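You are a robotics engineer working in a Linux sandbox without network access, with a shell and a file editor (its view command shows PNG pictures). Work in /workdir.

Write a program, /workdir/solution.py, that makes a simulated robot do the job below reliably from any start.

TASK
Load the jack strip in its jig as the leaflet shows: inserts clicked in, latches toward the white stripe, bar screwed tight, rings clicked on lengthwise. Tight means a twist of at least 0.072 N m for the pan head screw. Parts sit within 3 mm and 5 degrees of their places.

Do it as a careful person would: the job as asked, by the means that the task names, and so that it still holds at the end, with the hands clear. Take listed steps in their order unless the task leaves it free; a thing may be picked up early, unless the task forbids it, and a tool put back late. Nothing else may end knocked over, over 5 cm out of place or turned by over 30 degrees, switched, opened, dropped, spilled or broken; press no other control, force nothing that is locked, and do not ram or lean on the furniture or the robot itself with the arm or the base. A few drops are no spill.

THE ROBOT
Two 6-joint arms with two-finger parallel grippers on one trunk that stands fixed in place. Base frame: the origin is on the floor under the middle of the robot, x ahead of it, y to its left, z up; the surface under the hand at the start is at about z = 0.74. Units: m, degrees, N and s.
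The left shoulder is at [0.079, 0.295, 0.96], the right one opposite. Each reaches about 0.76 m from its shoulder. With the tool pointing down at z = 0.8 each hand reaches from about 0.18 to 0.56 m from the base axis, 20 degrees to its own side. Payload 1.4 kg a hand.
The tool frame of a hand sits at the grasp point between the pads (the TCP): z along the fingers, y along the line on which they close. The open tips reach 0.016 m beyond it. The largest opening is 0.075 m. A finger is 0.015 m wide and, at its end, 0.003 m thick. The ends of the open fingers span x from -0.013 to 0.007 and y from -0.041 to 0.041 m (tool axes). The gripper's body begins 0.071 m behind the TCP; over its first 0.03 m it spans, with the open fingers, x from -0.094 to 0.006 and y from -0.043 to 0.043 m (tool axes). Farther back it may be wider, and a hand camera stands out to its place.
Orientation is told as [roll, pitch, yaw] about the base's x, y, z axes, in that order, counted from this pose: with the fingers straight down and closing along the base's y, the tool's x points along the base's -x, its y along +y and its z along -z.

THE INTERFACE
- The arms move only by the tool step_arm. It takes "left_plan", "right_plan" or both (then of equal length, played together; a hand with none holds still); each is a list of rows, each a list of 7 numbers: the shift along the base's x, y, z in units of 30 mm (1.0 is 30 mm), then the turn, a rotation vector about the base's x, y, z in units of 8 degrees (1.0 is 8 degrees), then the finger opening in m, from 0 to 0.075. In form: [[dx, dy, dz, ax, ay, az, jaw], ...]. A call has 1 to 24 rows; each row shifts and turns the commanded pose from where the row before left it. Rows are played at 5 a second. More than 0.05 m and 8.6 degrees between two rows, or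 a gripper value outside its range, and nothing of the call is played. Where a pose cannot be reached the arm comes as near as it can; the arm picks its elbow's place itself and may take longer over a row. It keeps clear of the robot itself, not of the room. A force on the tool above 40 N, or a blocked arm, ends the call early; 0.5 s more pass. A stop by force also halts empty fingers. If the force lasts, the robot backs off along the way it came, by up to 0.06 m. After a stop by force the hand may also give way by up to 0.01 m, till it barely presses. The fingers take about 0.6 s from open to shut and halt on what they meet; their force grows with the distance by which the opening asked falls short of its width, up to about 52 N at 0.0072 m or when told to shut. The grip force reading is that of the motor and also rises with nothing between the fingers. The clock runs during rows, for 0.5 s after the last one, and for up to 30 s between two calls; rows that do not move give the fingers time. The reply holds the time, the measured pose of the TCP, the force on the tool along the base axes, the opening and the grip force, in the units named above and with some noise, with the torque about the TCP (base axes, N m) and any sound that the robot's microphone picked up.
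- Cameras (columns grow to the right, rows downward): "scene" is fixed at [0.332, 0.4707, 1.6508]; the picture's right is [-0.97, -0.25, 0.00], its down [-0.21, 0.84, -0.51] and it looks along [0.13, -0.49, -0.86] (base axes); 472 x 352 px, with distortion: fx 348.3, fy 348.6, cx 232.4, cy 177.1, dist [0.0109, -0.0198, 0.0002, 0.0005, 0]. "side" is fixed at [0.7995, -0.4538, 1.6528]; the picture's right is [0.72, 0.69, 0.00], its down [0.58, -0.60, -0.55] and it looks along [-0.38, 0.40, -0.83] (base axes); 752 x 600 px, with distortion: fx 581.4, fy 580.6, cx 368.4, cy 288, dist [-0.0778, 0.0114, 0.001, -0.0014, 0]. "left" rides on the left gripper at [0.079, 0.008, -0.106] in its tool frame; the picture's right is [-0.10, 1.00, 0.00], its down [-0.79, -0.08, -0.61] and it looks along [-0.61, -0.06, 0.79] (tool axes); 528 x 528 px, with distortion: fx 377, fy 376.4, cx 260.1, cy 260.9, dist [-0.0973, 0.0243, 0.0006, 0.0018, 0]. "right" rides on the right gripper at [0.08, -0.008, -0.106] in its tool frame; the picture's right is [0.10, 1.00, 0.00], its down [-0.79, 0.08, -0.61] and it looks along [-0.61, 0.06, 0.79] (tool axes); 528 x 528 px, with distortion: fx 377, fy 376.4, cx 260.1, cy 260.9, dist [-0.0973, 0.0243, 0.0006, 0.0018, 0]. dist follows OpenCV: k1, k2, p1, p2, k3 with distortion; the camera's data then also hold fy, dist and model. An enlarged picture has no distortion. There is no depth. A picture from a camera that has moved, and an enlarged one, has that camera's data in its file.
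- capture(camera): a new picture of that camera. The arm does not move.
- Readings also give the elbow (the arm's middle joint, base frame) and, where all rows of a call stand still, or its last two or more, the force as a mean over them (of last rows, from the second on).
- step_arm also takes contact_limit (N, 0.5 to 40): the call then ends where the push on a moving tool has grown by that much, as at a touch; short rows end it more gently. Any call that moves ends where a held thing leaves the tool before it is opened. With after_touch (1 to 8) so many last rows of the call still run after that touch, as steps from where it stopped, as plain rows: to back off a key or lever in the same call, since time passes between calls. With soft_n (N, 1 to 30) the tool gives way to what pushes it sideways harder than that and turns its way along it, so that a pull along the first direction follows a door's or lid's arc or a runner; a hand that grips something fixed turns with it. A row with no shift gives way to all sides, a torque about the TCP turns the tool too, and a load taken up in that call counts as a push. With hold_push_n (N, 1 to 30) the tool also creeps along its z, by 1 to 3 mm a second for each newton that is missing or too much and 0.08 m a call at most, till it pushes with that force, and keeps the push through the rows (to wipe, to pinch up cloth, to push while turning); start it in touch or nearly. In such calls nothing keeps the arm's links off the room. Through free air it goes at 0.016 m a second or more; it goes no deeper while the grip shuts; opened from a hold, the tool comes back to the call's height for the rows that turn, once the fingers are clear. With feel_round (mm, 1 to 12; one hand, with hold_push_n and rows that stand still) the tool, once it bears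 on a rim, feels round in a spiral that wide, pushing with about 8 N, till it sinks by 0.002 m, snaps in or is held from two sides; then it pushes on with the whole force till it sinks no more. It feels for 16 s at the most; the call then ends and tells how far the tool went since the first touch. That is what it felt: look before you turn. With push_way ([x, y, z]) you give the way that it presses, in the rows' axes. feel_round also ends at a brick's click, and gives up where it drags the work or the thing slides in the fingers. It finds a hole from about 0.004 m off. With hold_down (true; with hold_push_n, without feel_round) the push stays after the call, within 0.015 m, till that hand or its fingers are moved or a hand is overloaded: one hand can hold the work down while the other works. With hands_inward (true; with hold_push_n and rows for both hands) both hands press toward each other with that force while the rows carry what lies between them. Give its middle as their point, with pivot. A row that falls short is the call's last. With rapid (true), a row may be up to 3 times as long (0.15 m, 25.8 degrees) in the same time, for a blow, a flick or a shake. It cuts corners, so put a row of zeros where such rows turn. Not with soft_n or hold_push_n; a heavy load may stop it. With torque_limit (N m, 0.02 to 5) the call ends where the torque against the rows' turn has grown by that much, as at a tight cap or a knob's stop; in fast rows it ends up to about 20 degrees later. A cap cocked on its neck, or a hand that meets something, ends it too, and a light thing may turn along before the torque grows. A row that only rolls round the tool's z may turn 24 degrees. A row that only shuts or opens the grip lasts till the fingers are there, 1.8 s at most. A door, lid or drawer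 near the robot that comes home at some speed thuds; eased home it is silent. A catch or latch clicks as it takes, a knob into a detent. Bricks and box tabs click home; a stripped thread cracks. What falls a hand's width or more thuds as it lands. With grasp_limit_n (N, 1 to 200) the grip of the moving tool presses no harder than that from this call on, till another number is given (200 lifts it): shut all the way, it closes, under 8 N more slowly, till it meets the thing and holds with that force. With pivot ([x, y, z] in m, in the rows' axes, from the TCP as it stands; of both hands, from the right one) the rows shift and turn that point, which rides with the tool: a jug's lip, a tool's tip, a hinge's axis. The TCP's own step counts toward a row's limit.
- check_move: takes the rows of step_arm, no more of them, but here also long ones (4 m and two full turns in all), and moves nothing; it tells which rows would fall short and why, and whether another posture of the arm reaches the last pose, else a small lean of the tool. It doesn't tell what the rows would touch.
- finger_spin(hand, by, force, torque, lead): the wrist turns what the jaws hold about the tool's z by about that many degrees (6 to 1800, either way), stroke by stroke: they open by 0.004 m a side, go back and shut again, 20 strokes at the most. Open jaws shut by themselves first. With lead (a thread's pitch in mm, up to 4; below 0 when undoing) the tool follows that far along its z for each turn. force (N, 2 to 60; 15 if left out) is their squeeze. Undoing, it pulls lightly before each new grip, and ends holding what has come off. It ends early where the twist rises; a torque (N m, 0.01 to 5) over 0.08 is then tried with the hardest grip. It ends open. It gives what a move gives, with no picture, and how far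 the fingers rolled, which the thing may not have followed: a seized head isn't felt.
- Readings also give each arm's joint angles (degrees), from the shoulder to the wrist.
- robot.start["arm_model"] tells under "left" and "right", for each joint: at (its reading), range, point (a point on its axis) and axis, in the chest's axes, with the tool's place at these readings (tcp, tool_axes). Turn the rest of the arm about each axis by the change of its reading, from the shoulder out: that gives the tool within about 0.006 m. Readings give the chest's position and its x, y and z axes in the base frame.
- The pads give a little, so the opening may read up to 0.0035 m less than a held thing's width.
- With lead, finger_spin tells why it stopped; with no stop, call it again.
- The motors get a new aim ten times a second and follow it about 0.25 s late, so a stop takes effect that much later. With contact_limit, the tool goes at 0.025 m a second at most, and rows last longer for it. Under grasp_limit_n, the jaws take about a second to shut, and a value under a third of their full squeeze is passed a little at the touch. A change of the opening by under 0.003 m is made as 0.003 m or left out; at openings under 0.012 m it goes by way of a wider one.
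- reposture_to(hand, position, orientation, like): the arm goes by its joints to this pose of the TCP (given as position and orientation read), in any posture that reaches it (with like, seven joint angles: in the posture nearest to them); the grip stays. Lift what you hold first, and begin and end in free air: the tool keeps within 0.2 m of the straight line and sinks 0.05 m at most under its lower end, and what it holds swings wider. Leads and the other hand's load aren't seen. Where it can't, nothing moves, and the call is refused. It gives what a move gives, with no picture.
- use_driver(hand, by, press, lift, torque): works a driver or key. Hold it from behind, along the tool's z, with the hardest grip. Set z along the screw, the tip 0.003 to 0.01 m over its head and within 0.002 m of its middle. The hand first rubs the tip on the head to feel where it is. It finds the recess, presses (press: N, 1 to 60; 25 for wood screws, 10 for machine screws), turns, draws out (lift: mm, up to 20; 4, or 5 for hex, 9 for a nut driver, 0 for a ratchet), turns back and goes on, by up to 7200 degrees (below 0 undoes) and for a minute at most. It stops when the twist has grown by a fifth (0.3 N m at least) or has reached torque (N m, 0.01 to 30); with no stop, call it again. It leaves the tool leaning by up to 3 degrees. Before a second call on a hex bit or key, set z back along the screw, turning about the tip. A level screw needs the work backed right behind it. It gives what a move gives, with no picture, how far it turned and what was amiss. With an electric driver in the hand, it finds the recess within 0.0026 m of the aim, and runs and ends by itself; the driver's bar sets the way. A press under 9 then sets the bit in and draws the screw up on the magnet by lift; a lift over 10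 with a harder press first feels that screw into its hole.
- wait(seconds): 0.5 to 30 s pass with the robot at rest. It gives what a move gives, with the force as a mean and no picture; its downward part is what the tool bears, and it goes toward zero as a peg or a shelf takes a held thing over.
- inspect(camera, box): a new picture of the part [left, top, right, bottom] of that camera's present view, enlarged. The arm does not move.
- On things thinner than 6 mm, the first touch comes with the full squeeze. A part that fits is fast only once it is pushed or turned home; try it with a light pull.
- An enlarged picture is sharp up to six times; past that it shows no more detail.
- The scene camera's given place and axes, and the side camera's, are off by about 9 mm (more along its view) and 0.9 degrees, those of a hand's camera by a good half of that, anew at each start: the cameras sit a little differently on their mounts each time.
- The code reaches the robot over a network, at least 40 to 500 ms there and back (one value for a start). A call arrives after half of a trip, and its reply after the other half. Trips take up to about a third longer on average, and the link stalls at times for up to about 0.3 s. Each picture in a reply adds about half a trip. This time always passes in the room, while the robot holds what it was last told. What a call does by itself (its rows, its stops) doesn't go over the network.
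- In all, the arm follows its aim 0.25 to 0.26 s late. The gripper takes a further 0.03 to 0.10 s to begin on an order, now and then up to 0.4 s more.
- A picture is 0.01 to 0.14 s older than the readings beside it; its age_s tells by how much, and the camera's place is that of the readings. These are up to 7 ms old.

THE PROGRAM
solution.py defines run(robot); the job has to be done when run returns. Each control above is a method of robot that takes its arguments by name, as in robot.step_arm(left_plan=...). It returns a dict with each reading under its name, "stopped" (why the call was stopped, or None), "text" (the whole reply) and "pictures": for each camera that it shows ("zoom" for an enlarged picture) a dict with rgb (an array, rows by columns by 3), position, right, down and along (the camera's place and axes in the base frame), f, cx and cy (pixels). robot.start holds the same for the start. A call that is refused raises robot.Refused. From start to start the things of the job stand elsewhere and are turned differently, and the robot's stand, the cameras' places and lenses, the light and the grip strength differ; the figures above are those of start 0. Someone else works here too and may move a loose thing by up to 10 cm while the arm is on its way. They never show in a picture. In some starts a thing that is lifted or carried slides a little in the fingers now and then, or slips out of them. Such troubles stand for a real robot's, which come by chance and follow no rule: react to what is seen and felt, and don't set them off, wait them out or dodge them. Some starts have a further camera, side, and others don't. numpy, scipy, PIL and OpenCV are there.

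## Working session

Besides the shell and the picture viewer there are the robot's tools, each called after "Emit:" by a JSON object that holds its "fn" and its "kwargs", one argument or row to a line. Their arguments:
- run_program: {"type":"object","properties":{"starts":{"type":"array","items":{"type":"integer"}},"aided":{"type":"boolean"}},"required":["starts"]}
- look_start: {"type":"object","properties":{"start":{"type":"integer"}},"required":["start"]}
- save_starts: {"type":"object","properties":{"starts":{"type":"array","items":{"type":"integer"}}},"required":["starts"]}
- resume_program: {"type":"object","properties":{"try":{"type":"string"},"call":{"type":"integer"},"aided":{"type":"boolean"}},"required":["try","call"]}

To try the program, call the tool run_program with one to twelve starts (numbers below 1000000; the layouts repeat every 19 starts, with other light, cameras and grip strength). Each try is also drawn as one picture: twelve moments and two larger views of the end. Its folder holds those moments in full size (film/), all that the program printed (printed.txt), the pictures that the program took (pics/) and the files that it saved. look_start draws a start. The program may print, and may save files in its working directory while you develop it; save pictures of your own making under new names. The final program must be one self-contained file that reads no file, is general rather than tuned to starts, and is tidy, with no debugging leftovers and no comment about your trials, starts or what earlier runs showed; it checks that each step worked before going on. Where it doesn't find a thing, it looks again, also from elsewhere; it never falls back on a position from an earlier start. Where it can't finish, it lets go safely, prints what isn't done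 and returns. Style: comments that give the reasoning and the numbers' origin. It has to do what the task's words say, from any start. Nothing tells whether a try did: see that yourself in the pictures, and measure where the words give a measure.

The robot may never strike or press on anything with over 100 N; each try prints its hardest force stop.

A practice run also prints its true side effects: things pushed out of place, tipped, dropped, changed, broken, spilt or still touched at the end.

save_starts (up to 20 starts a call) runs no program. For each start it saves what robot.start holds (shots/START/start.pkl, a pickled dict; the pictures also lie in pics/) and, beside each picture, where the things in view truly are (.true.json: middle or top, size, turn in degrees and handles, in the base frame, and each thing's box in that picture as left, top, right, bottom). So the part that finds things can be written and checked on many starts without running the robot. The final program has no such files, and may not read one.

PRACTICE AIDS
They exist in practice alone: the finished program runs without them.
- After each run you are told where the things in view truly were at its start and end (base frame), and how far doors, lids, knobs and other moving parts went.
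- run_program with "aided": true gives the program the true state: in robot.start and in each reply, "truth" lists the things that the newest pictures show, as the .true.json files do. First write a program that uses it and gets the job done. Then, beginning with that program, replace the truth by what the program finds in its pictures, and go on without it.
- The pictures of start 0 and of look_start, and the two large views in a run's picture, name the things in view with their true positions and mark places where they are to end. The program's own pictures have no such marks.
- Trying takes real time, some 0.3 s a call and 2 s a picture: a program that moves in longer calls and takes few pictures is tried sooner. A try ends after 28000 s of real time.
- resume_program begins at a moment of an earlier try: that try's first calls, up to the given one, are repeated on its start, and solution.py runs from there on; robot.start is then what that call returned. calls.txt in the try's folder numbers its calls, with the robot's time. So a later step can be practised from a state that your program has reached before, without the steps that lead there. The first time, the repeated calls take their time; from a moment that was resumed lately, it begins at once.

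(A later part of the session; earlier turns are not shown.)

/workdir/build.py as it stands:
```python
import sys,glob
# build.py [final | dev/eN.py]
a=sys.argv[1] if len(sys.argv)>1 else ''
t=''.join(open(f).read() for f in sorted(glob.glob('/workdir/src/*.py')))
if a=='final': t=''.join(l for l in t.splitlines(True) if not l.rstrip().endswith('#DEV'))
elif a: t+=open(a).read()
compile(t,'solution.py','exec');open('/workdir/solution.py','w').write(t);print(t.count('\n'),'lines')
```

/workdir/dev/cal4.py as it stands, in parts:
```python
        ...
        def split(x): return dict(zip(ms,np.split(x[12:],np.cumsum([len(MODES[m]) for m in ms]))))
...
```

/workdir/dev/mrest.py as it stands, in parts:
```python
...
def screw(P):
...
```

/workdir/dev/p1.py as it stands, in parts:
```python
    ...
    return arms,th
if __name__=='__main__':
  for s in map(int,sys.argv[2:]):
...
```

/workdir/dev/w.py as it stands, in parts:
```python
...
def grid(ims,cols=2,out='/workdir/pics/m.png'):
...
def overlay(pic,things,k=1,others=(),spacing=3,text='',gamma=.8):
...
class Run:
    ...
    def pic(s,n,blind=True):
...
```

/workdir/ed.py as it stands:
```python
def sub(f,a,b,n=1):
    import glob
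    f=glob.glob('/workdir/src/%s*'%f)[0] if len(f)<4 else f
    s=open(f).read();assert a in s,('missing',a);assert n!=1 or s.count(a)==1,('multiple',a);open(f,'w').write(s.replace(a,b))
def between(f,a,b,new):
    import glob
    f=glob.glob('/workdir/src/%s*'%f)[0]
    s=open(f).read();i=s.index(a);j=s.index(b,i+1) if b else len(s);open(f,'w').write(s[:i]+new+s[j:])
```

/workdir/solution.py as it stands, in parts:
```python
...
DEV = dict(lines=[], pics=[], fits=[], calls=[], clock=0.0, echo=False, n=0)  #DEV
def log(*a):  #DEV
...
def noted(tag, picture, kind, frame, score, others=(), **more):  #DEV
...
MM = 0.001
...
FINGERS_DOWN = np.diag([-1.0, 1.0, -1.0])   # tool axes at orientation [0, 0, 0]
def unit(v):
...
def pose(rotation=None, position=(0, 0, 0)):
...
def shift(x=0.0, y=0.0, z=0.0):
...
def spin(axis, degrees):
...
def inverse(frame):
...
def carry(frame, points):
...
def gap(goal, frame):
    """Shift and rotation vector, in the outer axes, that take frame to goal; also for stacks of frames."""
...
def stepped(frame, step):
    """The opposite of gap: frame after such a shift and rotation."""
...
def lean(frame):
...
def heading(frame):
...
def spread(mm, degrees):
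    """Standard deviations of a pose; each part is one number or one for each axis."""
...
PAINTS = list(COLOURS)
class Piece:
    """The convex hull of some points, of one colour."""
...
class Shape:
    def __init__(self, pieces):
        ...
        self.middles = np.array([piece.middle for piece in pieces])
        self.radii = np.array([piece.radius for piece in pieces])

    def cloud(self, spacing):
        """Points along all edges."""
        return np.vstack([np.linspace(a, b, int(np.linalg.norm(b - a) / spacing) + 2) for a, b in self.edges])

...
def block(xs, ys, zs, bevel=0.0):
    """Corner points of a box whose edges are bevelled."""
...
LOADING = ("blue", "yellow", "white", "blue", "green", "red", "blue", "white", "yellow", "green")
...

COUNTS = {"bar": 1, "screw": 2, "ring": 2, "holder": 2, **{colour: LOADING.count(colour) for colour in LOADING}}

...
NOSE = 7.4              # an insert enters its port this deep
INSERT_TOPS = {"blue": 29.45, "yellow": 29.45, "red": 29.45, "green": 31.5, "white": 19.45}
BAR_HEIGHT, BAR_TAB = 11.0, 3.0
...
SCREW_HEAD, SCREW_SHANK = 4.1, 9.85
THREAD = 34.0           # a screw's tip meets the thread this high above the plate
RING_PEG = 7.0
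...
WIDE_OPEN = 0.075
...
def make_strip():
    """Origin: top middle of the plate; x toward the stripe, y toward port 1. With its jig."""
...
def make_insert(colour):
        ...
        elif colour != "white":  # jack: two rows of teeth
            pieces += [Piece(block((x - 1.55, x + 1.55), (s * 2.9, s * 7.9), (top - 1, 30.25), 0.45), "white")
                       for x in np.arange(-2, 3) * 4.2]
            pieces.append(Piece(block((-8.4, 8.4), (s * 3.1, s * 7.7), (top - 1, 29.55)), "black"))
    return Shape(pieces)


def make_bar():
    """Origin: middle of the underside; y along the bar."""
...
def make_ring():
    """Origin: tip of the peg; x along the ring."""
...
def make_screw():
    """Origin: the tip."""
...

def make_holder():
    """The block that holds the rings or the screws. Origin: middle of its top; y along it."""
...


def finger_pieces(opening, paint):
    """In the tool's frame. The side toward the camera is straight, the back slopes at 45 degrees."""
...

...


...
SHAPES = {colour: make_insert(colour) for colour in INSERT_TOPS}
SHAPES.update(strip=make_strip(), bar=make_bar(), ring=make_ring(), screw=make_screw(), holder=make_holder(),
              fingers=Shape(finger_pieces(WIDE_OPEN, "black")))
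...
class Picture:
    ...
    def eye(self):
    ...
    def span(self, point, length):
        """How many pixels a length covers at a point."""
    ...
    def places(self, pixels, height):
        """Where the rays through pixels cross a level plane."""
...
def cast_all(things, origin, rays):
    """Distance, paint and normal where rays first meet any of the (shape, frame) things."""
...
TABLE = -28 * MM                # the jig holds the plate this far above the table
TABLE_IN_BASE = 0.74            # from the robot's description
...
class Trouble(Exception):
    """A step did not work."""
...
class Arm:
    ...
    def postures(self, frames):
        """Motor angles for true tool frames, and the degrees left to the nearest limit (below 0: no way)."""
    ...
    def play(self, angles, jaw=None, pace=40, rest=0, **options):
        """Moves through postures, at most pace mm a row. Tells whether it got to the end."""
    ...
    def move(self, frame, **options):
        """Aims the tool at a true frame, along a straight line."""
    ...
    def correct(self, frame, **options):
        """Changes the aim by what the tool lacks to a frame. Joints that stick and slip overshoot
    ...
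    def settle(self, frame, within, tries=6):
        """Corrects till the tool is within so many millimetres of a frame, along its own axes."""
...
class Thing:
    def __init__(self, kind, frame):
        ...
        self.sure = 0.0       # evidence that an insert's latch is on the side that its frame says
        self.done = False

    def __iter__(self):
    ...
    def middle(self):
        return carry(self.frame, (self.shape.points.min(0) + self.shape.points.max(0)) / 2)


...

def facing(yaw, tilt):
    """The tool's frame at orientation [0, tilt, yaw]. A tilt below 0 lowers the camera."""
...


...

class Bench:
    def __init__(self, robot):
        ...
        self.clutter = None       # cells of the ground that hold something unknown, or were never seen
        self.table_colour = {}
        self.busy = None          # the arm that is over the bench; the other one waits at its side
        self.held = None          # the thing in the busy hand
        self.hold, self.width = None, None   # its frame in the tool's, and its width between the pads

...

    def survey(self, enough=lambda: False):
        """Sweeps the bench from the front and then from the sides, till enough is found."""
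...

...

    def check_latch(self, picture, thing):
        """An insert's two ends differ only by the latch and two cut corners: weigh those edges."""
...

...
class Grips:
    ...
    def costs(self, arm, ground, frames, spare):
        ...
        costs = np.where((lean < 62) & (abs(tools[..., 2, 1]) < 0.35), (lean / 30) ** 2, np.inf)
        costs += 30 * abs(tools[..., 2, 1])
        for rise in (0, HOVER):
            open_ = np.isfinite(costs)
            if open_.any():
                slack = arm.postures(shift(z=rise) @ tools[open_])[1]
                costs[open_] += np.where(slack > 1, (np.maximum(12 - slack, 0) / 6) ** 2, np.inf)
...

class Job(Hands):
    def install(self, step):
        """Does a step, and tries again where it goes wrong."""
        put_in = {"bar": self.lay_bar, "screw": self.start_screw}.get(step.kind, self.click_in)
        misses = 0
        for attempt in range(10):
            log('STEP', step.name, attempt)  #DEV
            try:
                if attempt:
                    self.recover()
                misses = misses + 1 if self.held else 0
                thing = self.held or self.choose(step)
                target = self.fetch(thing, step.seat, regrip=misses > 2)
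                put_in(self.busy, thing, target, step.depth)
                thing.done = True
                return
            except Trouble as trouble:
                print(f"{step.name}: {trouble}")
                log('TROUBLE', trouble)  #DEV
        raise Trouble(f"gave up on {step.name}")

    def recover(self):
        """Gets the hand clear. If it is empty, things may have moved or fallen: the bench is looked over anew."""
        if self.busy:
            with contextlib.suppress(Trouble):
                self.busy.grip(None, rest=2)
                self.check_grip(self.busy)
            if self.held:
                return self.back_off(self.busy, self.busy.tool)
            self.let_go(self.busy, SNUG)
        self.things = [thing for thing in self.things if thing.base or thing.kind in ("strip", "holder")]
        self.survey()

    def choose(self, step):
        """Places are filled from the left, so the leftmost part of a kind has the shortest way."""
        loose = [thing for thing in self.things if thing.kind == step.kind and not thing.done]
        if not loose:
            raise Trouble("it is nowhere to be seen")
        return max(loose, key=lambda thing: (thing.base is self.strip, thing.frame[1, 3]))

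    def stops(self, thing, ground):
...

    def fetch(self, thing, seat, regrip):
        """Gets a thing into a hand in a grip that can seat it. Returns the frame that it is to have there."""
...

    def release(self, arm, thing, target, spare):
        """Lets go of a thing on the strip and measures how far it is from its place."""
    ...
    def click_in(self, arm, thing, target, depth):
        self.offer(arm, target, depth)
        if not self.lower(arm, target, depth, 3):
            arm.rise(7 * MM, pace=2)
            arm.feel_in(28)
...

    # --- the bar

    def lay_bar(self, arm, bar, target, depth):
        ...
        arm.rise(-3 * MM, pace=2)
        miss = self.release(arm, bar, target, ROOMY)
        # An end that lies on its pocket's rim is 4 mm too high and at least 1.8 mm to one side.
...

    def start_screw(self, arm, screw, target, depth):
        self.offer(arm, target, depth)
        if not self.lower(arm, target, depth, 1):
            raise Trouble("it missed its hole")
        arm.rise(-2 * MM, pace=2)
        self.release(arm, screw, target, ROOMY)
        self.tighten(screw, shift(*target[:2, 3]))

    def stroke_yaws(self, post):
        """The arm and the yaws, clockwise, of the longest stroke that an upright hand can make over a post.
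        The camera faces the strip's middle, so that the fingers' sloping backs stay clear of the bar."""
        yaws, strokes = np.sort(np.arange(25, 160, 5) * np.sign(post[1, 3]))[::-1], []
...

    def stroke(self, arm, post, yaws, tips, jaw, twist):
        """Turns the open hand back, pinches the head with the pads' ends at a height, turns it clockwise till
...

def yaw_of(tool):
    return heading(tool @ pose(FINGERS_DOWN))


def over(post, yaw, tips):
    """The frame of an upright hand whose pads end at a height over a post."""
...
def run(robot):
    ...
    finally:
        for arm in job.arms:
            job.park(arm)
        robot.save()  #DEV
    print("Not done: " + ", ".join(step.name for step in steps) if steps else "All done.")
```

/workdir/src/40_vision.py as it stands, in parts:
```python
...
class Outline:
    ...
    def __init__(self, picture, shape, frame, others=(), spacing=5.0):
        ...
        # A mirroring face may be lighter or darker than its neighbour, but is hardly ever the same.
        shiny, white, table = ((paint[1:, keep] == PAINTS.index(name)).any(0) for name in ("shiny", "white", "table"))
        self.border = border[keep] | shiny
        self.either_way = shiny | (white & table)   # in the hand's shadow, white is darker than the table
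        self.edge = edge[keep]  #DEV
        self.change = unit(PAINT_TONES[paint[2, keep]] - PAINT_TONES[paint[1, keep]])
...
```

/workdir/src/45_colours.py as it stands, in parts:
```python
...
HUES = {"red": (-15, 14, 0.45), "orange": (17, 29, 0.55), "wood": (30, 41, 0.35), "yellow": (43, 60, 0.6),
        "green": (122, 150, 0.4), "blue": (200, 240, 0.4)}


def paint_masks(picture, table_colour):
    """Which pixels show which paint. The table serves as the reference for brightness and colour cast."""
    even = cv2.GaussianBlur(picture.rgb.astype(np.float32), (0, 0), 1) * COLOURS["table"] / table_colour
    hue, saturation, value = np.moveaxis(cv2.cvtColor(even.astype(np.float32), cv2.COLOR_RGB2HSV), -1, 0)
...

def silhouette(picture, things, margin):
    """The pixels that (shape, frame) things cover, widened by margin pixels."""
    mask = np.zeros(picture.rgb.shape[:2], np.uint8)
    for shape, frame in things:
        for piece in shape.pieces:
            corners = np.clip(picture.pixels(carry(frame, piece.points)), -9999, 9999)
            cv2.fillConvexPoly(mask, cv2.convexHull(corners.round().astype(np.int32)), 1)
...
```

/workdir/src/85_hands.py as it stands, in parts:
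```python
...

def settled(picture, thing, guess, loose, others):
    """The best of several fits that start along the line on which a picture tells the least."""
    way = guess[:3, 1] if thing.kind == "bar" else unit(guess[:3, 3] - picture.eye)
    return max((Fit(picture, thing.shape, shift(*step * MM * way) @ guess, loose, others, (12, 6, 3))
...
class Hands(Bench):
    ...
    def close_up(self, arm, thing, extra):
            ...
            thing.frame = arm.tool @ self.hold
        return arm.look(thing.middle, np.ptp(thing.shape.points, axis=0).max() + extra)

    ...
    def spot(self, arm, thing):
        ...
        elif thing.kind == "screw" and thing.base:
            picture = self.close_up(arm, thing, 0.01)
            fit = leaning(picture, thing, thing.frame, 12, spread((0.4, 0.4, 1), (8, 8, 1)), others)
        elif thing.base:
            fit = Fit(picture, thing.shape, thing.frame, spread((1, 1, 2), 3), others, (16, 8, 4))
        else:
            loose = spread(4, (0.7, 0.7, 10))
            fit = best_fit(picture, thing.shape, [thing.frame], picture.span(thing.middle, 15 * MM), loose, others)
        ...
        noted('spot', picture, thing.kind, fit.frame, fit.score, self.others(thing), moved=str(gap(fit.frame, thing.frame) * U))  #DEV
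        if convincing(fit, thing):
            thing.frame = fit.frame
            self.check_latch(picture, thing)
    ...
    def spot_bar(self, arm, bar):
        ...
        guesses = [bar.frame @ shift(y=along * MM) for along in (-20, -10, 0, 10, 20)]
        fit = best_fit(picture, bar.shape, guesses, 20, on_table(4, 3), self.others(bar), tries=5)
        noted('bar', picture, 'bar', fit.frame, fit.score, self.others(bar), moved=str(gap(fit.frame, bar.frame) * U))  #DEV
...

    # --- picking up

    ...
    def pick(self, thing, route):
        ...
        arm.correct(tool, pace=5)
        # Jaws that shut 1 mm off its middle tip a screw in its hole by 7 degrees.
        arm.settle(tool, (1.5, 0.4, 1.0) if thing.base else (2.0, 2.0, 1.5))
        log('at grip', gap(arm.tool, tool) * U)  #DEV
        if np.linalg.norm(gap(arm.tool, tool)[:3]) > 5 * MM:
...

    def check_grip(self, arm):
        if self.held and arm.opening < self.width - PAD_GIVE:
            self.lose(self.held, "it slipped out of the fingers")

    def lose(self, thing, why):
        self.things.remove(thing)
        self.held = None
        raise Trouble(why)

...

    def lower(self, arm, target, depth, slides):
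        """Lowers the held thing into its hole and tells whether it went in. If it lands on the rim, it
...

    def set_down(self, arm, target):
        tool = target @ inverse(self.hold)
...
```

```bash
cd /workdir && python3 - <<'E'
from ed import *
# ---- parts
sub('30','{"blue": 29.45, "yellow": 29.45, "red": 29.45,','{"blue": 29.35, "yellow": 29.35, "red": 29.35,')
sub('30','(top - 1, 30.25), 0.45)','(top - 1.3, 30.6), 0.45)')
sub('30','(s * 3.1, s * 7.7), (top - 1, 29.55))','(s * 3.1, s * 7.6), (top - 1, 29.5))')
between('30','COUNTS =','PITCH =','''COUNTS = {"bar": 1, "screw": 2, "ring": 2, **{colour: LOADING.count(colour) for colour in LOADING}}
HOLDERS = {"ring holder": ("ring", 5.3), "screw holder": ("screw", 5.5)}   # what stands in it, and how deep

''')
between('30','def make_holder','def finger_pieces','''def make_holder(half_width, thickness, height, foot):
    """A wooden block on a foot with two brackets. Origin: middle of its top; y along it."""
    return Shape([Piece(block((-half_width, half_width), (-50.2, 50.2), (-thickness, 0), 0.3), "wood"),
                  Piece(block((-foot, foot), (-72, 72), (-height, 5.5 - height)), "unknown")])


''')
between('30','SHAPES.update(',None,'''SHAPES.update({"strip": make_strip(), "bar": make_bar(), "ring": make_ring(), "screw": make_screw(),
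               "ring holder": make_holder(18.4, 9, 10, 14), "screw holder": make_holder(17, 11, 15.5, 17),
               "fingers": Shape(finger_pieces(WIDE_OPEN, "black"))})


''')
sub('20','''        self.radii = np.array([piece.radius for piece in pieces])
''','''        self.radii = np.array([piece.radius for piece in pieces])
        self.middle = (self.points.min(0) + self.points.max(0)) / 2
        self.size = np.ptp(self.points, axis=0).max()
        self.paint = PAINTS[pieces[0].paint]   # the colour by which it is found
''')
sub('60','carry(self.frame, (self.shape.points.min(0) + self.shape.points.max(0)) / 2)','carry(self.frame, self.shape.middle)')
sub('60','''        self.done = False
''','''        self.askew = False    # it leans on something
        self.done = False
''')
sub('40','''        shiny, white, table = ((paint[1:, keep] == PAINTS.index(name)).any(0) for name in ("shiny", "white", "table"))
        self.border = border[keep] | shiny
        self.either_way = shiny | (white & table)   # in the hand's shadow, white is darker than the table
''','''        shiny, white, steel, table = ((paint[1:, keep] == PAINTS.index(name)).any(0)
                                      for name in ("shiny", "white", "steel", "table"))
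        self.border = border[keep] | shiny
        self.either_way = shiny | (table & (white | steel))   # in shadow these two are darker than the table
''')
sub('45','''def silhouette(picture, things, margin):
    """The pixels that (shape, frame) things cover, widened by margin pixels."""
    mask = np.zeros(picture.rgb.shape[:2], np.uint8)
    for shape, frame in things:
        for piece in shape.pieces:
''','''def silhouette(picture, things, margin, paints=PAINTS):
    """The pixels that (shape, frame) things cover with some paints, widened by margin pixels."""
    mask = np.zeros(picture.rgb.shape[:2], np.uint8)
    for shape, frame in things:
        for piece in (piece for piece in shape.pieces if PAINTS[piece.paint] in paints):
''')
sub('45','''

def paint_masks''','''# What else can pass for a paint.
GREYS = ("white", "steel", "shiny", "brass")
ALIKE = {"yellow": ("brass", "wood"), "white": GREYS, "steel": GREYS, "shiny": GREYS}


def paint_masks''')
sub('45','(200, 240, 0.4)}# What','(200, 240, 0.4)}\n# What') if '0.4)}# What' in open('src/45_colours.py').read() else None
# ---- planner
sub('80','''        costs += 30 * abs(tools[..., 2, 1])
''','''        costs += 30 * abs(tools[..., 2, 1])
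        # From low down the camera sees glare, and tells distances along the bench badly.
        elevation = np.degrees(np.arcsin(tools[..., 2, :3] @ unit(arm.mount[:3, 3])))
        costs += (np.maximum(25 - elevation, 0) / 7) ** 2
''')
# ---- bench
between('70','GOOD =','class Bench','''GOOD, CLEAR = 0.42, 0.55    # right fits score 0.5 to 0.8, wrong ones mostly under 0.35


def convincing(fit, thing):
    """A shiny screw mirrors what is round it, which wipes out part of its outline."""
    return fit.score > (0.33 if thing.kind == "screw" else GOOD)


def at_rest(mm, degrees, askew=False):
    """How loose a thing at rest is: it may be shifted and turned, but lying flat it has a known tilt."""
    return spread(mm, 10) if askew else spread(mm, (0.6, 0.6, degrees))


def resting(kind):
    """The frames in which a thing can rest with its middle over the origin, the usual one first."""
    turns = [np.eye(4), spin(X, 90), spin(X, -90), spin(Y, 90), spin(Y, -90), spin(X, 180)]
    turns = {"bar": [np.eye(4), spin(Y, 90), spin(Y, 180)], "ring": turns[1::2],
             "screw": [spin(X, 79), spin(X, 180)]}.get(kind, turns)   # a screw lies on its head's rim and its tip
    frames = []
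    for frame in turns[:1 if kind in HOLDERS else None]:
        corners = carry(frame, SHAPES[kind].points)
        middle = (corners.min(0) + corners.max(0)) / 2
        frames.append(shift(-middle[0], -middle[1], TABLE - corners[:, 2].min()) @ frame)
    return frames


def dropped(ground, shape, turns, eye, point):
    """For each turn, the frame of a shape as low on the line from an eye through a point as the ground allows."""
    line = eye + np.outer((TABLE + np.arange(0, 0.1, MM) - eye[2]) / (point - eye)[2], point - eye)
    moves, cloud, frames = np.array([shift(*place) for place in line]), shape.cloud(4 * MM), []
    for frame in turns:
        along = moves @ pose(frame[:3, :3]) @ shift(*-shape.middle)
        frames.append(along[(ground.room(along, cloud, [0])[0] > -MM / 2).argmax()])
    return frames


''')
sub('70','''        self.hold, self.width = None, None ''','''        self.lost = None          # a thing that was not where it should be
        self.hold, self.width = None, None ''')
between('70','    def survey(self','    def check_latch','''    def missing(self, kind):
        if kind in HOLDERS:
            return self.missing(HOLDERS[kind][0]) and all(thing.kind != kind for thing in self.things)
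        return sum(thing.kind == kind for thing in self.things) < COUNTS[kind]

    def sweep(self):
        """Takes each camera over its half of the bench, from the front and from the sides. Yields the arm."""
        stations = [(x, 0.24, 0) for x in (0.32, 0.47, 0.62)] + [(0.47, 0.06, 90), (0.5, 0.4, 90), (0.5, 0.24, -90)]
        swing = next(self.swings)
        for arm in sorted(self.arms, key=lambda arm: arm is not self.busy):
            for x, y, yaw in stations:
                point = carry(arm.stand, (x, y * arm.outward, TABLE_IN_BASE))
                if self.vantage(arm, point, 0.36, (yaw + swing) * arm.outward):
                    yield arm

    def circle(self, point):
        """Takes the nearer camera round a point. Yields the arm."""
        arm = self.arms[int(point[1] < 0)]
        for yaw in (0, 105, -75):
            if self.vantage(arm, point, 0.28, yaw * arm.outward):
                yield arm

    def survey(self):
        """Finds anew all that is not on the strip, and maps what else stands about."""
        self.things = [thing for thing in self.things if self.strip in (thing, thing.base)]
        views = []
        for arm in self.sweep():
            picture = arm.look()
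            log('scan p%d' % picture.number)  #DEV
            for kind in ("blue", "red", "green", "yellow", *HOLDERS, "bar", "white"):   # the plainest colours first
                for patch in self.patches(arm, picture, kind, PAINTS):
                    if self.missing(kind):
                        self.identify(arm, arm.look(patch[0], SHAPES[kind].size + 0.07), kind, patch, False)
            views.append((picture, paint_masks(picture, self.table_colour[arm])["table"]))
        self.map_clutter(views)

    def search(self, kind, stations):
        """Looks for a thing that has strayed. It may lie any way round, and on top of other things."""
        shape = SHAPES[kind]
        alike = (shape.paint, "unknown", *ALIKE.get(shape.paint, ()))
        for arm in stations:
            for middle, _, _ in self.patches(arm, arm.look(), kind, alike)[:4]:
                self.vantage(arm, middle, 0.18 + shape.size / 2, yaw_of(arm.tool))
                picture = arm.look(middle, shape.size + 0.09)
                for patch in self.patches(arm, picture, kind, alike)[:2]:
                    if self.identify(arm, picture, kind, patch, True):
                        return True
        return False

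    def patches(self, arm, picture, kind, paints):
        """The blobs of a kind's colour that these paints on known things don't account for, the likeliest first."""
        shape, found = SHAPES[kind], []
        margin = int(picture.span(picture.places(picture.size / 2, TABLE), 2 * MM)) + 2
        known = silhouette(picture, self.things + picture.blinds, margin, paints)
        fresh = paint_masks(picture, self.table_colour[arm])[shape.paint] & ~known
        # A small thing may be seen end-on or across its diagonal; of a long one, an end may be hidden.
        shortest, longest = np.multiply((0.4, 1.9) if shape.size < 0.05 else (0.5, 1.2), shape.size / MM)
        for middle, length, width, bearing in blobs(picture, fresh, TABLE + 10 * MM):
            ahead = carry(inverse(arm.stand), middle)[0]
            if shortest < length < longest and np.linalg.norm(middle - picture.eye) < 0.5 and 0.2 < ahead < 0.76:
                found.append((-width, (middle, length, bearing)))
        return [patch for _, patch in sorted(found, key=lambda pair: pair[0])]

    def identify(self, arm, picture, kind, patch, fallen):
        """Tries a kind's shape on a patch: in its usual pose, then in the others, and if fallen, in any at all."""
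        (middle, length, bearing), shape = patch, SHAPES[kind]
        rests, ground = resting(kind), Ground(self.things if fallen else [])
        yaws, middles = range(0, 360, 15), [middle]
        if shape.size > 0.05:   # a long patch tells the bearing, but may be cut short at either end
            spare = (shape.pieces[0].radius if kind in HOLDERS else shape.size / 2) - length / 2 * MM
            yaws, middles = [bearing + 90], [middle + carry(spin(Z, bearing), side * spare * X) for side in (-1, 0, 1)]
        families = [[spin(Z, yaw) @ rest for rest in some for yaw in yaws] for some in (rests[:1], rests[1:]) if some]
        if fallen and shape.size < 0.05:
            families.append([pose(matrix) for matrix in Rotation.random(900, random_state=0).as_matrix()])
        choices = []
        for rank, turns in enumerate(families):
            guesses = [guess for point in middles for guess in dropped(ground, shape, turns, picture.eye, point)]
            loose = at_rest((4, 4, 5 if fallen else 2), 15, rank == 2)
            fit = best_fit(picture, shape, guesses, picture.span(middle, 12 * MM), loose, self.things, 3 + 3 * rank)
            choices.append((fit.score - 0.05 * rank, rank, fit))   # the more poses are tried, the luckier the best
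            if fit.score > CLEAR:
                break
        _, rank, fit = max(choices, key=lambda choice: choice[0])
        thing = self.adopt(arm, picture, kind, fit, GOOD + 0.03 * rank)
        if thing:
            thing.askew = rank == 2
        if thing and kind in HOLDERS:
            self.read_holder(arm, picture, thing)
        return thing

    def read_holder(self, arm, picture, holder):
        """A holder has two holes, 50 mm apart. The two kinds look alike but for what stands in them."""
        kind, depth = HOLDERS[holder.kind]
        for guess in (holder.frame @ shift(0, y * MM, -depth * MM) for y in (-25, 25)):
            fit = best_fit(picture, SHAPES[kind], [guess, guess @ spin(Z, 90)], picture.span(guess[:3, 3], 4 * MM),
                           at_rest((2, 2, 1), 10), self.things)
            thing = self.missing(kind) and self.adopt(arm, picture, kind, fit, GOOD)
            if thing:
                thing.base = holder
        if self.things[-1] is holder:
            self.things.pop()

    def adopt(self, arm, picture, kind, fit, least):
        """Adds a thing to those known if it fits the picture well enough in shape and in colour."""
        thing = Thing(kind, fit.frame)
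        pixels = np.argwhere(silhouette(picture, [thing], 0))[::7]
        rays = picture.rays(pixels[:, ::-1])
        own, rest = (cast_all(things, picture.eye, rays)[0] for things in ([thing], self.things + picture.blinds))
        painted = paint_masks(picture, self.table_colour[arm])[thing.shape.paint][tuple(pixels[own < rest].T)].sum()
        noted('adopt', picture, kind, fit.frame, fit.score, self.things, share=painted / (len(pixels) + 1))  #DEV
        if fit.score > least and painted > 0.3 * len(pixels):
            self.things.append(thing)
            self.check_latch(picture, thing)
            return thing

''')
sub('70','''        self.table_colour = {}
''','''        self.table_colour = {}
        self.swings = itertools.cycle((0, 30, -30))   # each sweep looks from other sides than the last
''')
sub('60','''def facing(yaw, tilt):''','''def yaw_of(tool):
    return heading(tool @ pose(FINGERS_DOWN))


def facing(yaw, tilt):''')
# ---- hands
sub('85','np.ptp(thing.shape.points, axis=0).max() + extra','thing.shape.size + extra')
sub('85','loose = spread(4, (0.7, 0.7, 10))','loose = at_rest(4, 10, thing.askew)')
sub('85','on_table(4, 3)','at_rest((4, 4, 2), 3)')
sub('85','''            picture = self.close_up(arm, thing, 0.01)
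            fit = leaning(picture, thing, thing.frame, 12, spread((0.4, 0.4, 1), (8, 8, 1)), others)
''','''            picture = self.close_up(arm, thing, 0.01)
            fit = leaning(picture, thing, thing.frame, 12, IN_HOLE, others)
''')
sub('85','''

def settled(''','''IN_HOLE = spread((0.4, 0.4, 1), (8, 8, 1))   # how loose a screw stands in a hole


def settled(''')
between('85','''        if convincing(fit, thing):
            hold =''','    # --- picking up','''        # The grip shows that it is there, so a faint fit will do if it lies where it was expected.
        if convincing(fit, thing) or np.linalg.norm(gap(fit.frame, tool @ self.hold)[:3]) < 10 * MM * fit.score:
            hold = inverse(tool) @ fit.frame
            if thing.kind == "screw":   # a turn about its own axis means nothing
                hold = hold @ spin(Z, np.degrees(gap(self.hold, hold)[3:] @ hold[:3, 2]))
            self.hold = hold

''')
sub('85','''        # Jaws that shut 1 mm off its middle tip a screw in its hole by 7 degrees.
        arm.settle(tool, (1.5, 0.4, 1.0) if thing.base else (2.0, 2.0, 1.5))
''','''        arm.settle(tool, (1.5, 0.8, 1.0) if thing.base else (2.0, 2.0, 1.5))
        if thing.kind == "screw" and thing.base:
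            tool = self.centre_on_head(arm, thing, tool)
''')
sub('85','''    def check_grip(self, arm):
        if self.held and arm.opening < self.width - PAD_GIVE:
''','''    def centre_on_head(self, arm, screw, tool):
        """Jaws that shut 1 mm off its middle tip a screw by 7 degrees, and the joints' play is more than that."""
        for _ in range(3):
            picture = self.close_up(arm, screw, 0.01)
            fit = leaning(picture, screw, screw.frame, 12, IN_HOLE, self.others(screw))
            noted('head', picture, 'screw', fit.frame, fit.score, self.others(screw), at=str(carry(inverse(arm.tool) @ fit.frame, HEAD_MIDDLE) * 1e3), goal=str(carry(inverse(tool) @ fit.frame, HEAD_MIDDLE) * 1e3))  #DEV
            if convincing(fit, screw):
                tool = tool @ shift(y=carry(inverse(tool) @ fit.frame, HEAD_MIDDLE)[1])
            if abs(carry(inverse(tool), arm.tool[:3, 3])[1]) < 0.4 * MM:
                break
            arm.settle(tool, (1.5, 0.4, 1.0))
        return tool

    def check_grip(self, arm):
        if self.held and arm.opening < self.width - PAD_GIVE:
            self.held.frame = arm.tool @ self.hold
''')
sub('85','''        self.held = None
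        raise Trouble(why)''','''        self.held, self.lost = None, thing
        raise Trouble(why)''')
sub('30','''THREAD = 34.0''','''HEAD_MIDDLE = (SCREW_SHANK + 2) * MM * Z
THREAD = 34.0''')
between('85','    def lower(self','    def set_down','''    def land(self, arm, target, depth):
        """Lowers the held thing onto its hole; aiming 5 mm below the rim presses with about 7 N. Returns the miss."""
        for _ in range(3):
            arm.rise(depth - 5 * MM - gap(arm.tool @ self.hold, target)[2], pace=2)
            miss = self.miss(arm, target)
            if miss[2] < depth + 0.8 * MM or arm.clicked:
                return miss
            if miss[2] > depth + 5 * MM:
                break
            # It can't rest above the rim. So the pictures erred where they tell the least: along the line of sight.
            frame = arm.tool @ self.hold
            sight = frame[:3, 3] - carry(arm.tool, arm.mount[:3, 3])
            self.hold = inverse(arm.tool) @ shift(*sight * (depth - miss[2]) / sight[2]) @ frame
            arm.rise(miss[2] - depth + 9 * MM, pace=3)
            self.line_up(arm, shift(z=depth + 4 * MM) @ target, spread((0.8, 0.8, 2), 2.5), False)
        raise Trouble("it landed on something")

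    def lower(self, arm, target, depth, entered):
        """Lowers the held thing, and slides it toward its hole till the miss passes a test. Tells whether it did."""
        miss = self.land(arm, target, depth)
        for _ in range(3):
            if arm.clicked or entered(miss):
                break
            arm.move(shift(z=-1.5 * MM) @ stepped(arm.aim, -miss * (1, 1, 0, 0, 0, 1)), pace=1)
            miss = self.miss(arm, target)
        return arm.clicked or entered(miss)

''')
# ---- job
between('90','class Job','    def fetch','''class Job(Hands):
    def install(self, step):
        """Does a step, and tries again where it goes wrong."""
        put_in = {"bar": self.lay_bar, "screw": self.start_screw}.get(step.kind, self.click_in)
        misses = 0
        for attempt in range(10):
            log('STEP', step.name, attempt)  #DEV
            try:
                if attempt:
                    self.recover()
                misses = misses + 1 if self.held else 0
                thing = self.held or self.choose(step.kind)
                if not thing:
                    break
                if step.kind != "screw" or thing.base is not self.strip:   # a started screw is never pulled at
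                    target = self.fetch(thing, step.seat, regrip=misses % 4 == 3)
                    put_in(self.busy, thing, target, step.depth)
                if step.kind == "screw":
                    self.tighten(thing, shift(*step.seat[:2, 3]))
                thing.done = True
                return
            except Trouble as trouble:
                print(f"{step.name}: {trouble}")
                log('TROUBLE', trouble)  #DEV
        raise Trouble(f"gave up on {step.name}")

    def recover(self):
        """Gets the hand clear. If it is empty, something may have moved or fallen, and is looked for."""
        if self.busy:
            with contextlib.suppress(Trouble):
                self.busy.grip(None, rest=2)
                self.check_grip(self.busy)
            if self.held:
                return self.back_off(self.busy, self.busy.tool)
            self.let_go(self.busy, SNUG)
        lost, self.lost = self.lost, None
        if not lost or lost.base not in (None, self.strip) or not self.search(lost.kind, self.circle(lost.middle)):
            self.survey()

    def choose(self, kind):
        """Places are filled from the left, so the leftmost part of a kind has the shortest way."""
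        for _ in range(3):
            loose = [thing for thing in self.things if thing.kind == kind and not thing.done]
            if loose:
                return max(loose, key=lambda thing: (thing.base is self.strip, thing.frame[1, 3]))
            if not self.search(kind, self.sweep()):
                self.survey()
        print(f"no {kind} part is to be seen")

    def free_spot(self, ground):
        """The roomiest spot between the robot and the jig, where both hands reach."""
        spots = [(x, y, TABLE_IN_BASE) for x in (0.34, 0.3, 0.38) for y in (0, 0.04, -0.04, 0.08, -0.08)]
        return shift(*ground.roomiest(carry(self.arms[0].stand, spots))[0, :2])

    def stops(self, thing, ground):
        """Frames in which a thing can be set down on its way."""
        if thing.kind in ("ring", "screw") and lean(thing.frame) < 45:   # upright, they would only fall over
            return []
        rests = resting(thing.kind)[:None if lean(thing.frame) > 45 else 1]   # a hand turns it 90 degrees at a time
        yaws = (0,) if thing.kind == "bar" else range(0, 360, 30)
        spot = self.free_spot(ground)
        return [spot @ spin(Z, yaw) @ rest for yaw in yaws for rest in rests]

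    def stand_down(self):
        """Puts down what is in the hand, and takes both hands clear."""
        if self.held:
            with contextlib.suppress(Trouble):
                tool = self.busy.tool
                frame = self.free_spot(self.ground()) @ spin(Z, -yaw_of(tool)) @ pose(tool[:3, :3]) @ self.hold
                self.set_down(self.busy, shift(z=TABLE - carry(frame, self.held.shape.points)[:, 2].min()) @ frame)
        for arm in self.arms * 2:   # twice, in case a move is cut short
            with contextlib.suppress(Trouble):
                self.park(arm)

''')
between('90','    def release(self','    # --- the bar','''    def release(self, arm, thing, target):
        """Lets go of a thing on the strip and measures how far it is from its place."""
        self.let_go(arm, ROOMY)
        thing.frame, thing.base = target, self.strip
        if thing.kind == "bar":
            self.vantage(arm, thing.middle, 0.26, 0)
        if not any(self.spot(viewer, thing) for viewer in itertools.chain([arm], self.circle(thing.middle))):
            self.lose(thing, "it is not where it was let go")
        log('RELEASED', thing.kind, gap(thing.frame, target) * U, arm.clicked)  #DEV
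        return gap(thing.frame, target)

    # --- inserts and rings

    def click_in(self, arm, thing, target, depth):
        def entered(miss):   # past the chamfer by more than pictures err
            return miss[2] < depth - 2.7 * MM

        self.offer(arm, target, depth)
        if not self.lower(arm, target, depth, entered):
            arm.rise(7 * MM, pace=2)
            arm.feel_in(28)
            if not arm.clicked and not entered(self.miss(arm, target)):
                raise Trouble("it missed its hole")
        relaxed = arm.aim
        for _ in range(6):   # each 5 mm adds about 7 N; a catch takes up to 25 N
            if arm.clicked or not arm.rise(-5 * MM, pace=2, rest=1):
                break
        arm.move(relaxed, pace=8)
        if not arm.clicked:
            raise Trouble("it did not click")
        self.let_go(arm, SNUG)   # no trial pull: the strip would only come out of its jig
        thing.frame, thing.base = target, self.strip

''')
sub('90','''        if not self.lower(arm, target, depth, 3):
            raise Trouble("it missed its pockets")''','''        if not self.lower(arm, target, depth, lambda miss: miss[2] < 1.3 * MM):   # with one end on a rim it is 2 mm
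            raise Trouble("it missed its pockets")''')
sub('90','self.release(arm, bar, target, ROOMY)','self.release(arm, bar, target)')
between('90','    def start_screw','    def stroke_yaws','''    def start_screw(self, arm, screw, target, depth):
        def entered(miss):   # the fingers may meet the pocket's rim first; a tip inside the countersink drops in
            return miss[2] < depth - 2.7 * MM or (miss[2] < depth and np.linalg.norm(miss[:2]) < 1.5 * MM)

        self.offer(arm, target, depth)
        if not self.lower(arm, target, depth, entered):
            raise Trouble("it missed its hole")
        arm.rise(-2 * MM, pace=2)
        self.release(arm, screw, target)

''')
between('90','    def stroke(self','def over(','''    def swing(self, arm, post, yaw, tips):
        """Turns the open hand about a post."""
        way = [over(post, between, tips) for between in np.linspace(yaw_of(arm.tool), yaw, 8)]
        return arm.play(arm.postures(way)[0], jaw=HEAD + 2 * SNUG)

    def stroke(self, arm, post, yaws, tips, jaw, twist):
        """Turns the open hand back, pinches the head with the pads' ends at a height, turns it clockwise till
        it resists with a twist, and opens again. Returns "turned", "resisted", "empty" or "failed"."""
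        if not self.swing(arm, post, yaws[0], tips + 2.5 * MM):
            return "failed"
        start = over(post, yaws[0], tips)
        arm.settle(start, (2, 1.5, 0.6), 5)
        log('stroke', gap(arm.tool, start) * U, tips * 1e3)  #DEV
        if np.linalg.norm(gap(arm.tool, start)[:3]) > 3.5 * MM:
            return "failed"
        smooth = arm.grip(jaw, rest=3)
        if arm.opening > HEAD - PAD_GIVE:
            smooth &= arm.play(arm.postures([over(post, yaw, tips) for yaw in yaws[1:]])[0], torque_limit=twist)
        log('turned', gap(arm.tool, over(post, yaws[-1], tips)) * U)  #DEV
        gripped, resisted = arm.opening > HEAD - PAD_GIVE, "torque" in (arm.reply["stopped"] or "")
        smooth &= arm.grip(HEAD + 2 * SNUG, rest=2)
        return "empty" if not gripped else "resisted" if resisted else "turned" if smooth else "failed"

    def measure_head(self, arm, screw, post, yaw):
        """Lifts the hand clear and measures how high the screw stands. Tells whether it was seen."""
        clear = over(post, yaw, RIM + 14 * MM)
        way = gap(clear, arm.tool)
        if self.busy is arm and np.linalg.norm(way[:2]) < 20 * MM and lean(arm.tool) > 174:
            arm.correct(shift(z=way[2]) @ arm.tool, pace=5)
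            self.swing(arm, post, yaw, RIM + 14 * MM)
        else:
            self.travel(arm, clear, jaw=HEAD + 2 * SNUG)
        arm.reset_aim()
        seen = self.spot(arm, screw)
        screw.frame = shift(z=np.clip(screw.frame[2, 3], SEATED - SCREW_SHANK * MM, THREAD * MM)) @ post
        log('NECK', screw.frame[2, 3] * 1e3 + SCREW_SHANK)  #DEV
        return seen

    def tighten(self, screw, post):
        """The leaflet shows no tool, and the fingers can twist a head with about 0.16 N m before they slip."""
        arm, yaws = self.stroke_yaws(post)
        crosswise = yaws[abs(abs(yaws) - 90).argmin()]
        turned, stops, result = 0, 0, None
        for _ in range(30):
            if not self.measure_head(arm, screw, post, crosswise) and result == "empty" and turned < 720:
                self.lose(screw, "it fell out of its hole")
            neck = screw.frame[2, 3] + SCREW_SHANK * MM
            tips = max(neck - MM, RIM + 0.6 * MM)
            arm.correct(over(post, crosswise, tips + 3 * MM), pace=4)
            for _ in range(5):
                # The grip is gentle till the thread has caught. Tight is 0.072 N m; the third twist adds a margin.
                result = self.stroke(arm, post, yaws, tips, HEAD - 5 * MM if turned < 360 and not stops else 0,
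                                     0.09 if stops < 2 else 0.12)
                log('RESULT', result)  #DEV
                if result != "turned":
                    break
                turned, stops = turned + yaws[0] - yaws[-1], 0
            # One stop may be a finger that caught on the rim; three running, with the head down, are the screw.
            stops += result == "resisted"
            if stops >= 3 and neck < SEATED + 2.2 * MM:
                return self.back_off(arm, arm.tool)
            if turned > 4000:   # 5.5 mm at a pitch of 0.8 mm take 2500 degrees
                break
        raise Trouble("it does not get tight")


''')
sub('70','''        arm = self.arms[int(point[1] < 0)]
        for yaw in (0, 105, -75):
            if self.vantage(arm, point, 0.28, yaw * arm.outward):''','''        arm = self.arms[int(point[1] < 0)]
        for yaw in (0, 105, -75):
            if self.vantage(arm, point * (1, 1, 0), 0.28, yaw * arm.outward):''')
sub('95','''        for arm in job.arms:
            job.park(arm)
''','''        job.stand_down()
''')
E
sed -n 1,9p src/45_colours.py; sed -n 5,9p src/85_hands.py; python3 build.py && python3 -m pyflakes solution.py 2>&1 | head; python3 -c "import solution"
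```

```text
# Range of hue in degrees and least saturation of each paint once the light is evened out.
HUES = {"red": (-15, 14, 0.45), "orange": (17, 29, 0.55), "wood": (30, 41, 0.35), "yellow": (43, 60, 0.6),
        "green": (122, 150, 0.4), "blue": (200, 240, 0.4)}
# What else can pass for a paint.
GREYS = ("white", "steel", "shiny", "brass")
ALIKE = {"yellow": ("brass", "wood"), "white": GREYS, "steel": GREYS, "shiny": GREYS}


def paint_masks(picture, table_colour):
PAD_GIVE = 4.2 * MM  # the opening reads up to 3.5 mm less than a held thing's width
IN_HOLE = spread((0.4, 0.4, 1), (8, 8, 1))   # how loose a screw stands in a hole


def settled(picture, thing, guess, loose, others):
1944 lines
python3.13: No module named pyflakes
```

```bash
cd /workdir/dev && cat > sv.py <<'E'
# replay the first survey of a run on its stored pictures
from w import *
import re
class Fake:
    def __init__(s,R,side):
        s.R=R;s.side=side;s.stand=shift(-.505,0,-.768)
    def look(s,point=None,width=None):
        p=s.R.pic(s.n)
        if point is None: return p
        for m in range(s.n+1,s.end):
            q=s.R.pic(m)
            if np.abs(q.eye-p.eye).max()<.003 and np.abs(q.pixels(point)-q.size/2).max()<40 and .7<q.span(point,width)/528<1.4: return q
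        k=528/p.span(point,width);c=p.pixels(point);print('   (crop)')
        rgb=cv2.warpAffine(p.rgb,np.array([[k,0,264-k*c[0]],[0,k,264-k*c[1]]]),(528,528),flags=cv2.INTER_CUBIC)
        q=Picture(dict(rgb=rgb,f=p.f*k,cx=264+k*(p.centre[0]-c[0]),cy=264+k*(p.centre[1]-c[1])),p.camera,p.blinds);q.number=-s.n;return q
def replay(name):
    R=Run(name);B=Bench.__new__(Bench);B.strip=Thing('strip',np.eye(4));B.things=[B.strip];B.held=None
    arms={s:Fake(R,s) for s in('left','right')};B.table_colour={}
    for i,p in enumerate(R.D['pics']):
        a=arms[p['side']]
        if a not in B.table_colour and p['data']['f']<450 and not [f for f in R.fits if f['pic']==i]:
            q=R.pic(i);B.table_colour[a]=np.median(q.rgb[~silhouette(q,q.blinds,10)],axis=0)
    first=[i for i,l in enumerate(R.D['lines']) if 'STEP' in l][0]
    scans=[int(l.split('scan p')[1]) for l in R.D['lines'][:first] if 'scan p' in l]
    def sweep():
        for n,e in zip(scans,scans[1:]+[scans[-1]+4]):
            a=arms[R.D['pics'][n]['side']];a.n,a.end=n,e;yield a
    B.sweep=sweep;t=time.time();DEV['lines'].clear();B.survey()
    print(name,len(B.things),'%.0fs'%(time.time()-t));print('; '.join(re.sub(r'.*adopt (\S+) (.*) \[ *(\S+) +(\S+) +(\S+).*\]',r'\1 \2 \3 \4 \5',l) for l in DEV['lines'] if 'adopt' in l))
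if __name__=='__main__':
    for a in sys.argv[1:]: replay(a)
E
python3 sv.py 018_start31 018_start33 > /tmp/o1 2>&1 & python3 sv.py 018_start32 018_start34 > /tmp/o2 2>&1; wait; cat /tmp/o1 /tmp/o2
```

```text
   (crop)
   (crop)
   (crop)
   (crop)
   (crop)
   (crop)
   (crop)
   (crop)
018_start31 18 38s
p15 blue 10.7 -247.2 -29.8 0.68 0.71; p16 green -86.2 -225.3 -28.7 0.61 0.79; p-14 green -82.3 -339. -25. 0.36 0.25; p17 yellow 46. -311.8 -29.3 0.65 0.68; p18 yellow -107.6 -171.6 -31. 0.73 0.59; p-14 white -135.8 -459. -30. 0.11 0.68; p-14 white 66.7 -216.6 7.2 0.26 0.49; p22 white -73.6 -267.8 -29.3 0.72 0.64; p-14 white 60.2 -318.6 -38.5 0.21 0.02; p21 white -47. -434.5 -32.9 0.09 0.14; p20 white -13.4 -427.1 -30.8 0.18 0.11; p24 green -79.6 -338.7 -29.5 0.67 0.74; p-23 ring holder 91.8 -272.8 -21.1 0.43 0.51; p-23 ring 90.8 -247.6 -27.3 0.50 0.88; p-23 ring 91.2 -297.9 -27.2 0.56 0.93; p25 bar 217.3 -216.9 -17.8 0.22 0.66; p-26 white 17. -247.2 0.4 0.35 0.27; p-28 bar 246.8 -233.6 -24.2 0.16 0.70; p32 blue -25.7 267.8 -32.5 0.73 0.67; p33 blue -87. 335.2 -23.6 0.52 0.37; p34 red -83.1 275.6 -32.5 0.73 0.65; p-31 screw holder -54.1 -31.5 -12.3 0.00 0.39; p36 bar 31.9 206. -31.6 0.42 0.86; p37 white 65.2 277.2 7.8 0.35 0.46; p39 bar 36.3 206.7 -31.1 0.48 0.87; p40 white 73.6 276.1 5.1 0.35 0.57; p42 white 29.3 379.6 -29.3 0.67 0.69; p44 screw holder 92.6 337.7 -13.2 0.73 0.69; p44 screw 92.7 362.5 -18.8 0.60 0.55; p44 screw 92.4 312.6 -18.8 0.61 0.56
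   (crop)
   (crop)
   (crop)
   (crop)
   (crop)
   (crop)
018_start33 18 26s
p15 blue -147.1 -168.7 -30.8 0.72 0.63; p16 green 11.2 -250.1 -28.7 0.59 0.82; p17 green -34.5 -382.1 -27.3 0.59 0.64; p18 yellow -140.4 -104.4 -31.5 0.74 0.64; p19 ring holder 84.9 -270.7 -18.5 0.69 0.57; p19 ring 84.7 -245.2 -23.9 0.72 0.51; p19 ring 84.9 -294.8 -24. 0.72 0.51; p20 white -82.6 -260.8 -29.7 0.73 0.64; p22 yellow 41.7 -338.4 -29.5 0.72 0.63; p-21 white 25.2 -457.3 -0.6 0.18 0.45; p-24 white 104.9 -464.7 -12.1 0.19 0.05; p-26 white 115. 168.6 -33.3 0.08 0.05; p-27 white 15.1 -460.6 -19.6 0.20 0.56; p30 blue -124.1 285.3 -31.4 0.68 0.59; p31 red 27.7 262.6 -28. 0.64 0.61; p-29 screw holder -55.4 -1.4 -12.3 0.00 0.39; p32 bar 12.5 205.4 -19.6 0.62 0.70; p33 white -29.6 168.8 11.1 0.33 0.56; p35 blue -70.3 331.5 -29.6 0.65 0.55; p-34 screw holder -49.3 97.7 -12.3 0.00 0.25; p36 white 73.5 274.2 4.3 0.35 0.66; p38 white 29.3 350.9 -28.9 0.70 0.66; p40 screw holder 89.4 337.2 -13.7 0.70 0.68; p40 screw 89.4 362. -19.4 0.57 0.49; p40 screw 89.3 312.2 -19.2 0.58 0.57
   (crop)
   (crop)
   (crop)
   (crop)
   (crop)
   (crop)
   (crop)
   (crop)
   (crop)
   (crop)
   (crop)
   (crop)
   (crop)
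   (crop)
018_start32 18 57s
p18 blue -168.7 -190.8 -28.9 0.66 0.57; p17 blue -168.1 -190.5 -30.5 0.66 0.00; p20 green -80.1 -196.2 -27.7 0.48 0.78; p19 green -18.7 -326.4 -27.3 0.50 0.79; p21 yellow 10.5 -271.8 -29.8 0.61 0.67; p22 yellow -86.8 -266.3 -29. 0.64 0.56; p23 ring holder 87.5 -272.1 -20.8 0.62 0.57; p23 ring 87.2 -247.1 -26.2 0.70 0.78; p23 ring 87.7 -296.6 -26.3 0.66 0.79; p24 white 10.8 -230.9 -28.6 0.58 0.67; p26 bar 233.7 -183.1 -12.7 0.24 0.50; p27 white 27.5 -407.6 -27. 0.17 0.23; p-28 white 23. -414.8 -25.8 0.21 0.35; p-28 white 19.7 -229.9 -31.7 0.32 0.23; p-28 white 17.8 -273. 1.2 0.31 0.28; p29 white 157.2 -423.8 -21. 0.11 0.14; p30 white 110.7 -408.8 -32.7 0.14 0.10; p-34 white 16.9 -224.2 -27.2 0.19 0.72; p-35 white 172.4 -267.7 -27.7 0.16 0.16; p-35 white 106.6 -406.4 -38.1 0.09 0.04; p-37 white 17.7 -229.1 -28.5 0.25 0.35; p40 blue -150.1 326.4 -30.9 0.71 0.60; p39 blue -108.5 289.4 -31.2 0.73 0.60; p41 red 9.3 297. -32.3 0.77 0.71; p-38 screw holder -54.2 24.4 -12.3 0.00 0.35; p42 bar 8.7 198.7 -31.3 0.50 0.80; p-38 white 65. 274. 7.3 0.28 0.45; p-43 white -12.8 367. -27.5 0.39 0.71; p-43 white 72.3 276.5 7.3 0.23 0.51; p-43 white 77.8 379.3 -27.1 0.14 0.10; p45 screw holder 91.9 337.5 -13.8 0.74 0.70; p45 screw 91.9 362.2 -19.4 0.57 0.46; p45 screw 91.8 312.4 -19.3 0.59 0.53; p-44 white -9.2 369.2 -30.2 0.13 0.12; p-47 white -10.8 367. -27.8 0.51 0.74
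   (crop)
   (crop)
   (crop)
   (crop)
018_start34 18 24s
p15 blue -122.6 -157.8 -31.5 0.75 0.65; p16 green 27.8 -300.2 -31.3 0.61 0.83; p-14 green -155.3 -277.6 -26.4 0.39 0.73; p17 green -152.1 -277.8 -33.3 0.71 0.77; p18 yellow -46.8 -195.2 -30. 0.69 0.45; p19 yellow -78.4 -365.6 -26.2 0.63 0.23; p20 ring holder 82.6 -270. -16.8 0.69 0.55; p20 ring 82.5 -246.4 -22.5 0.71 0.46; p20 ring 82.8 -295.8 -22.5 0.69 0.46; p21 white 32.8 -200.1 -27.1 0.59 0.57; p23 yellow -75.1 -368.4 -28.6 0.67 0.37; p24 white 96.1 -401.8 6. 0.27 0.43; p-25 white 43.7 -200.5 -31.3 0.49 0.21; p-27 white 132.6 -398.2 -14.7 0.23 0.19; p-28 white 40.5 -202.1 -27.7 0.36 0.55; p30 blue -8.4 337. -30.6 0.72 0.73; p31 blue -146.8 267. -30.6 0.69 0.58; p32 red -43.1 271.2 -31.3 0.74 0.70; p33 bar 57.2 192.9 -30. 0.44 0.76; p37 white 10. 379.4 -28.5 0.69 0.70; p39 screw holder 92. 336.8 -13. 0.71 0.69; p39 screw 92.1 361.5 -18.7 0.60 0.52; p39 screw 91.8 311.7 -18.5 0.58 0.54
```

```bash
cd /workdir/dev && sed -i "s/;print('   (crop)')//" sv.py && cat > t7.py <<'E'
from w import *
import re
ims=[]
for r,n in (('018_start31',36),('018_start31',39),('018_start32',42),('018_start33',32),('018_start34',33),('018_start34',203)):
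    R=Run(r);p=R.pic(n);T=[t for t in R.D['start']['truth'] if 'bar' in t['name']][0]
    g0=shift(T['centre'][0]-.505,T['centre'][1],TABLE)@spin(Z,T['yaw']+90)
    g=best_fit(p,SHAPES['bar'],[g0],12,spread((4,4,2),(.6,.6,2)),[(SHAPES['strip'],np.eye(4))]);print(g.score,gap(g.frame,g0)*U)
    ims.append(overlay(p,[(SHAPES['bar'],g.frame)],1.6,[],6)[:,310:535])
grid(ims,6)
E
python3 t7.py
```

```text
0.4720195403901933 [-3.81  2.43 -7.48 -0.38 -0.01  0.16]
0.49098832741970555 [-2.04  3.51 -4.29 -0.4  -0.16  0.37]
0.5180291011527122 [-4.9  -0.01 -6.48 -0.1   0.05  0.34]
0.5939224112574879 [-7.14 -1.58 -7.63  0.    0.15  0.19]
0.4742637061225459 [-4.64  0.47 -6.16  0.02  0.01 -0.32]
0.48271723360249136 [-4.51  0.06 -5.98  0.02 -0.   -0.37]
```

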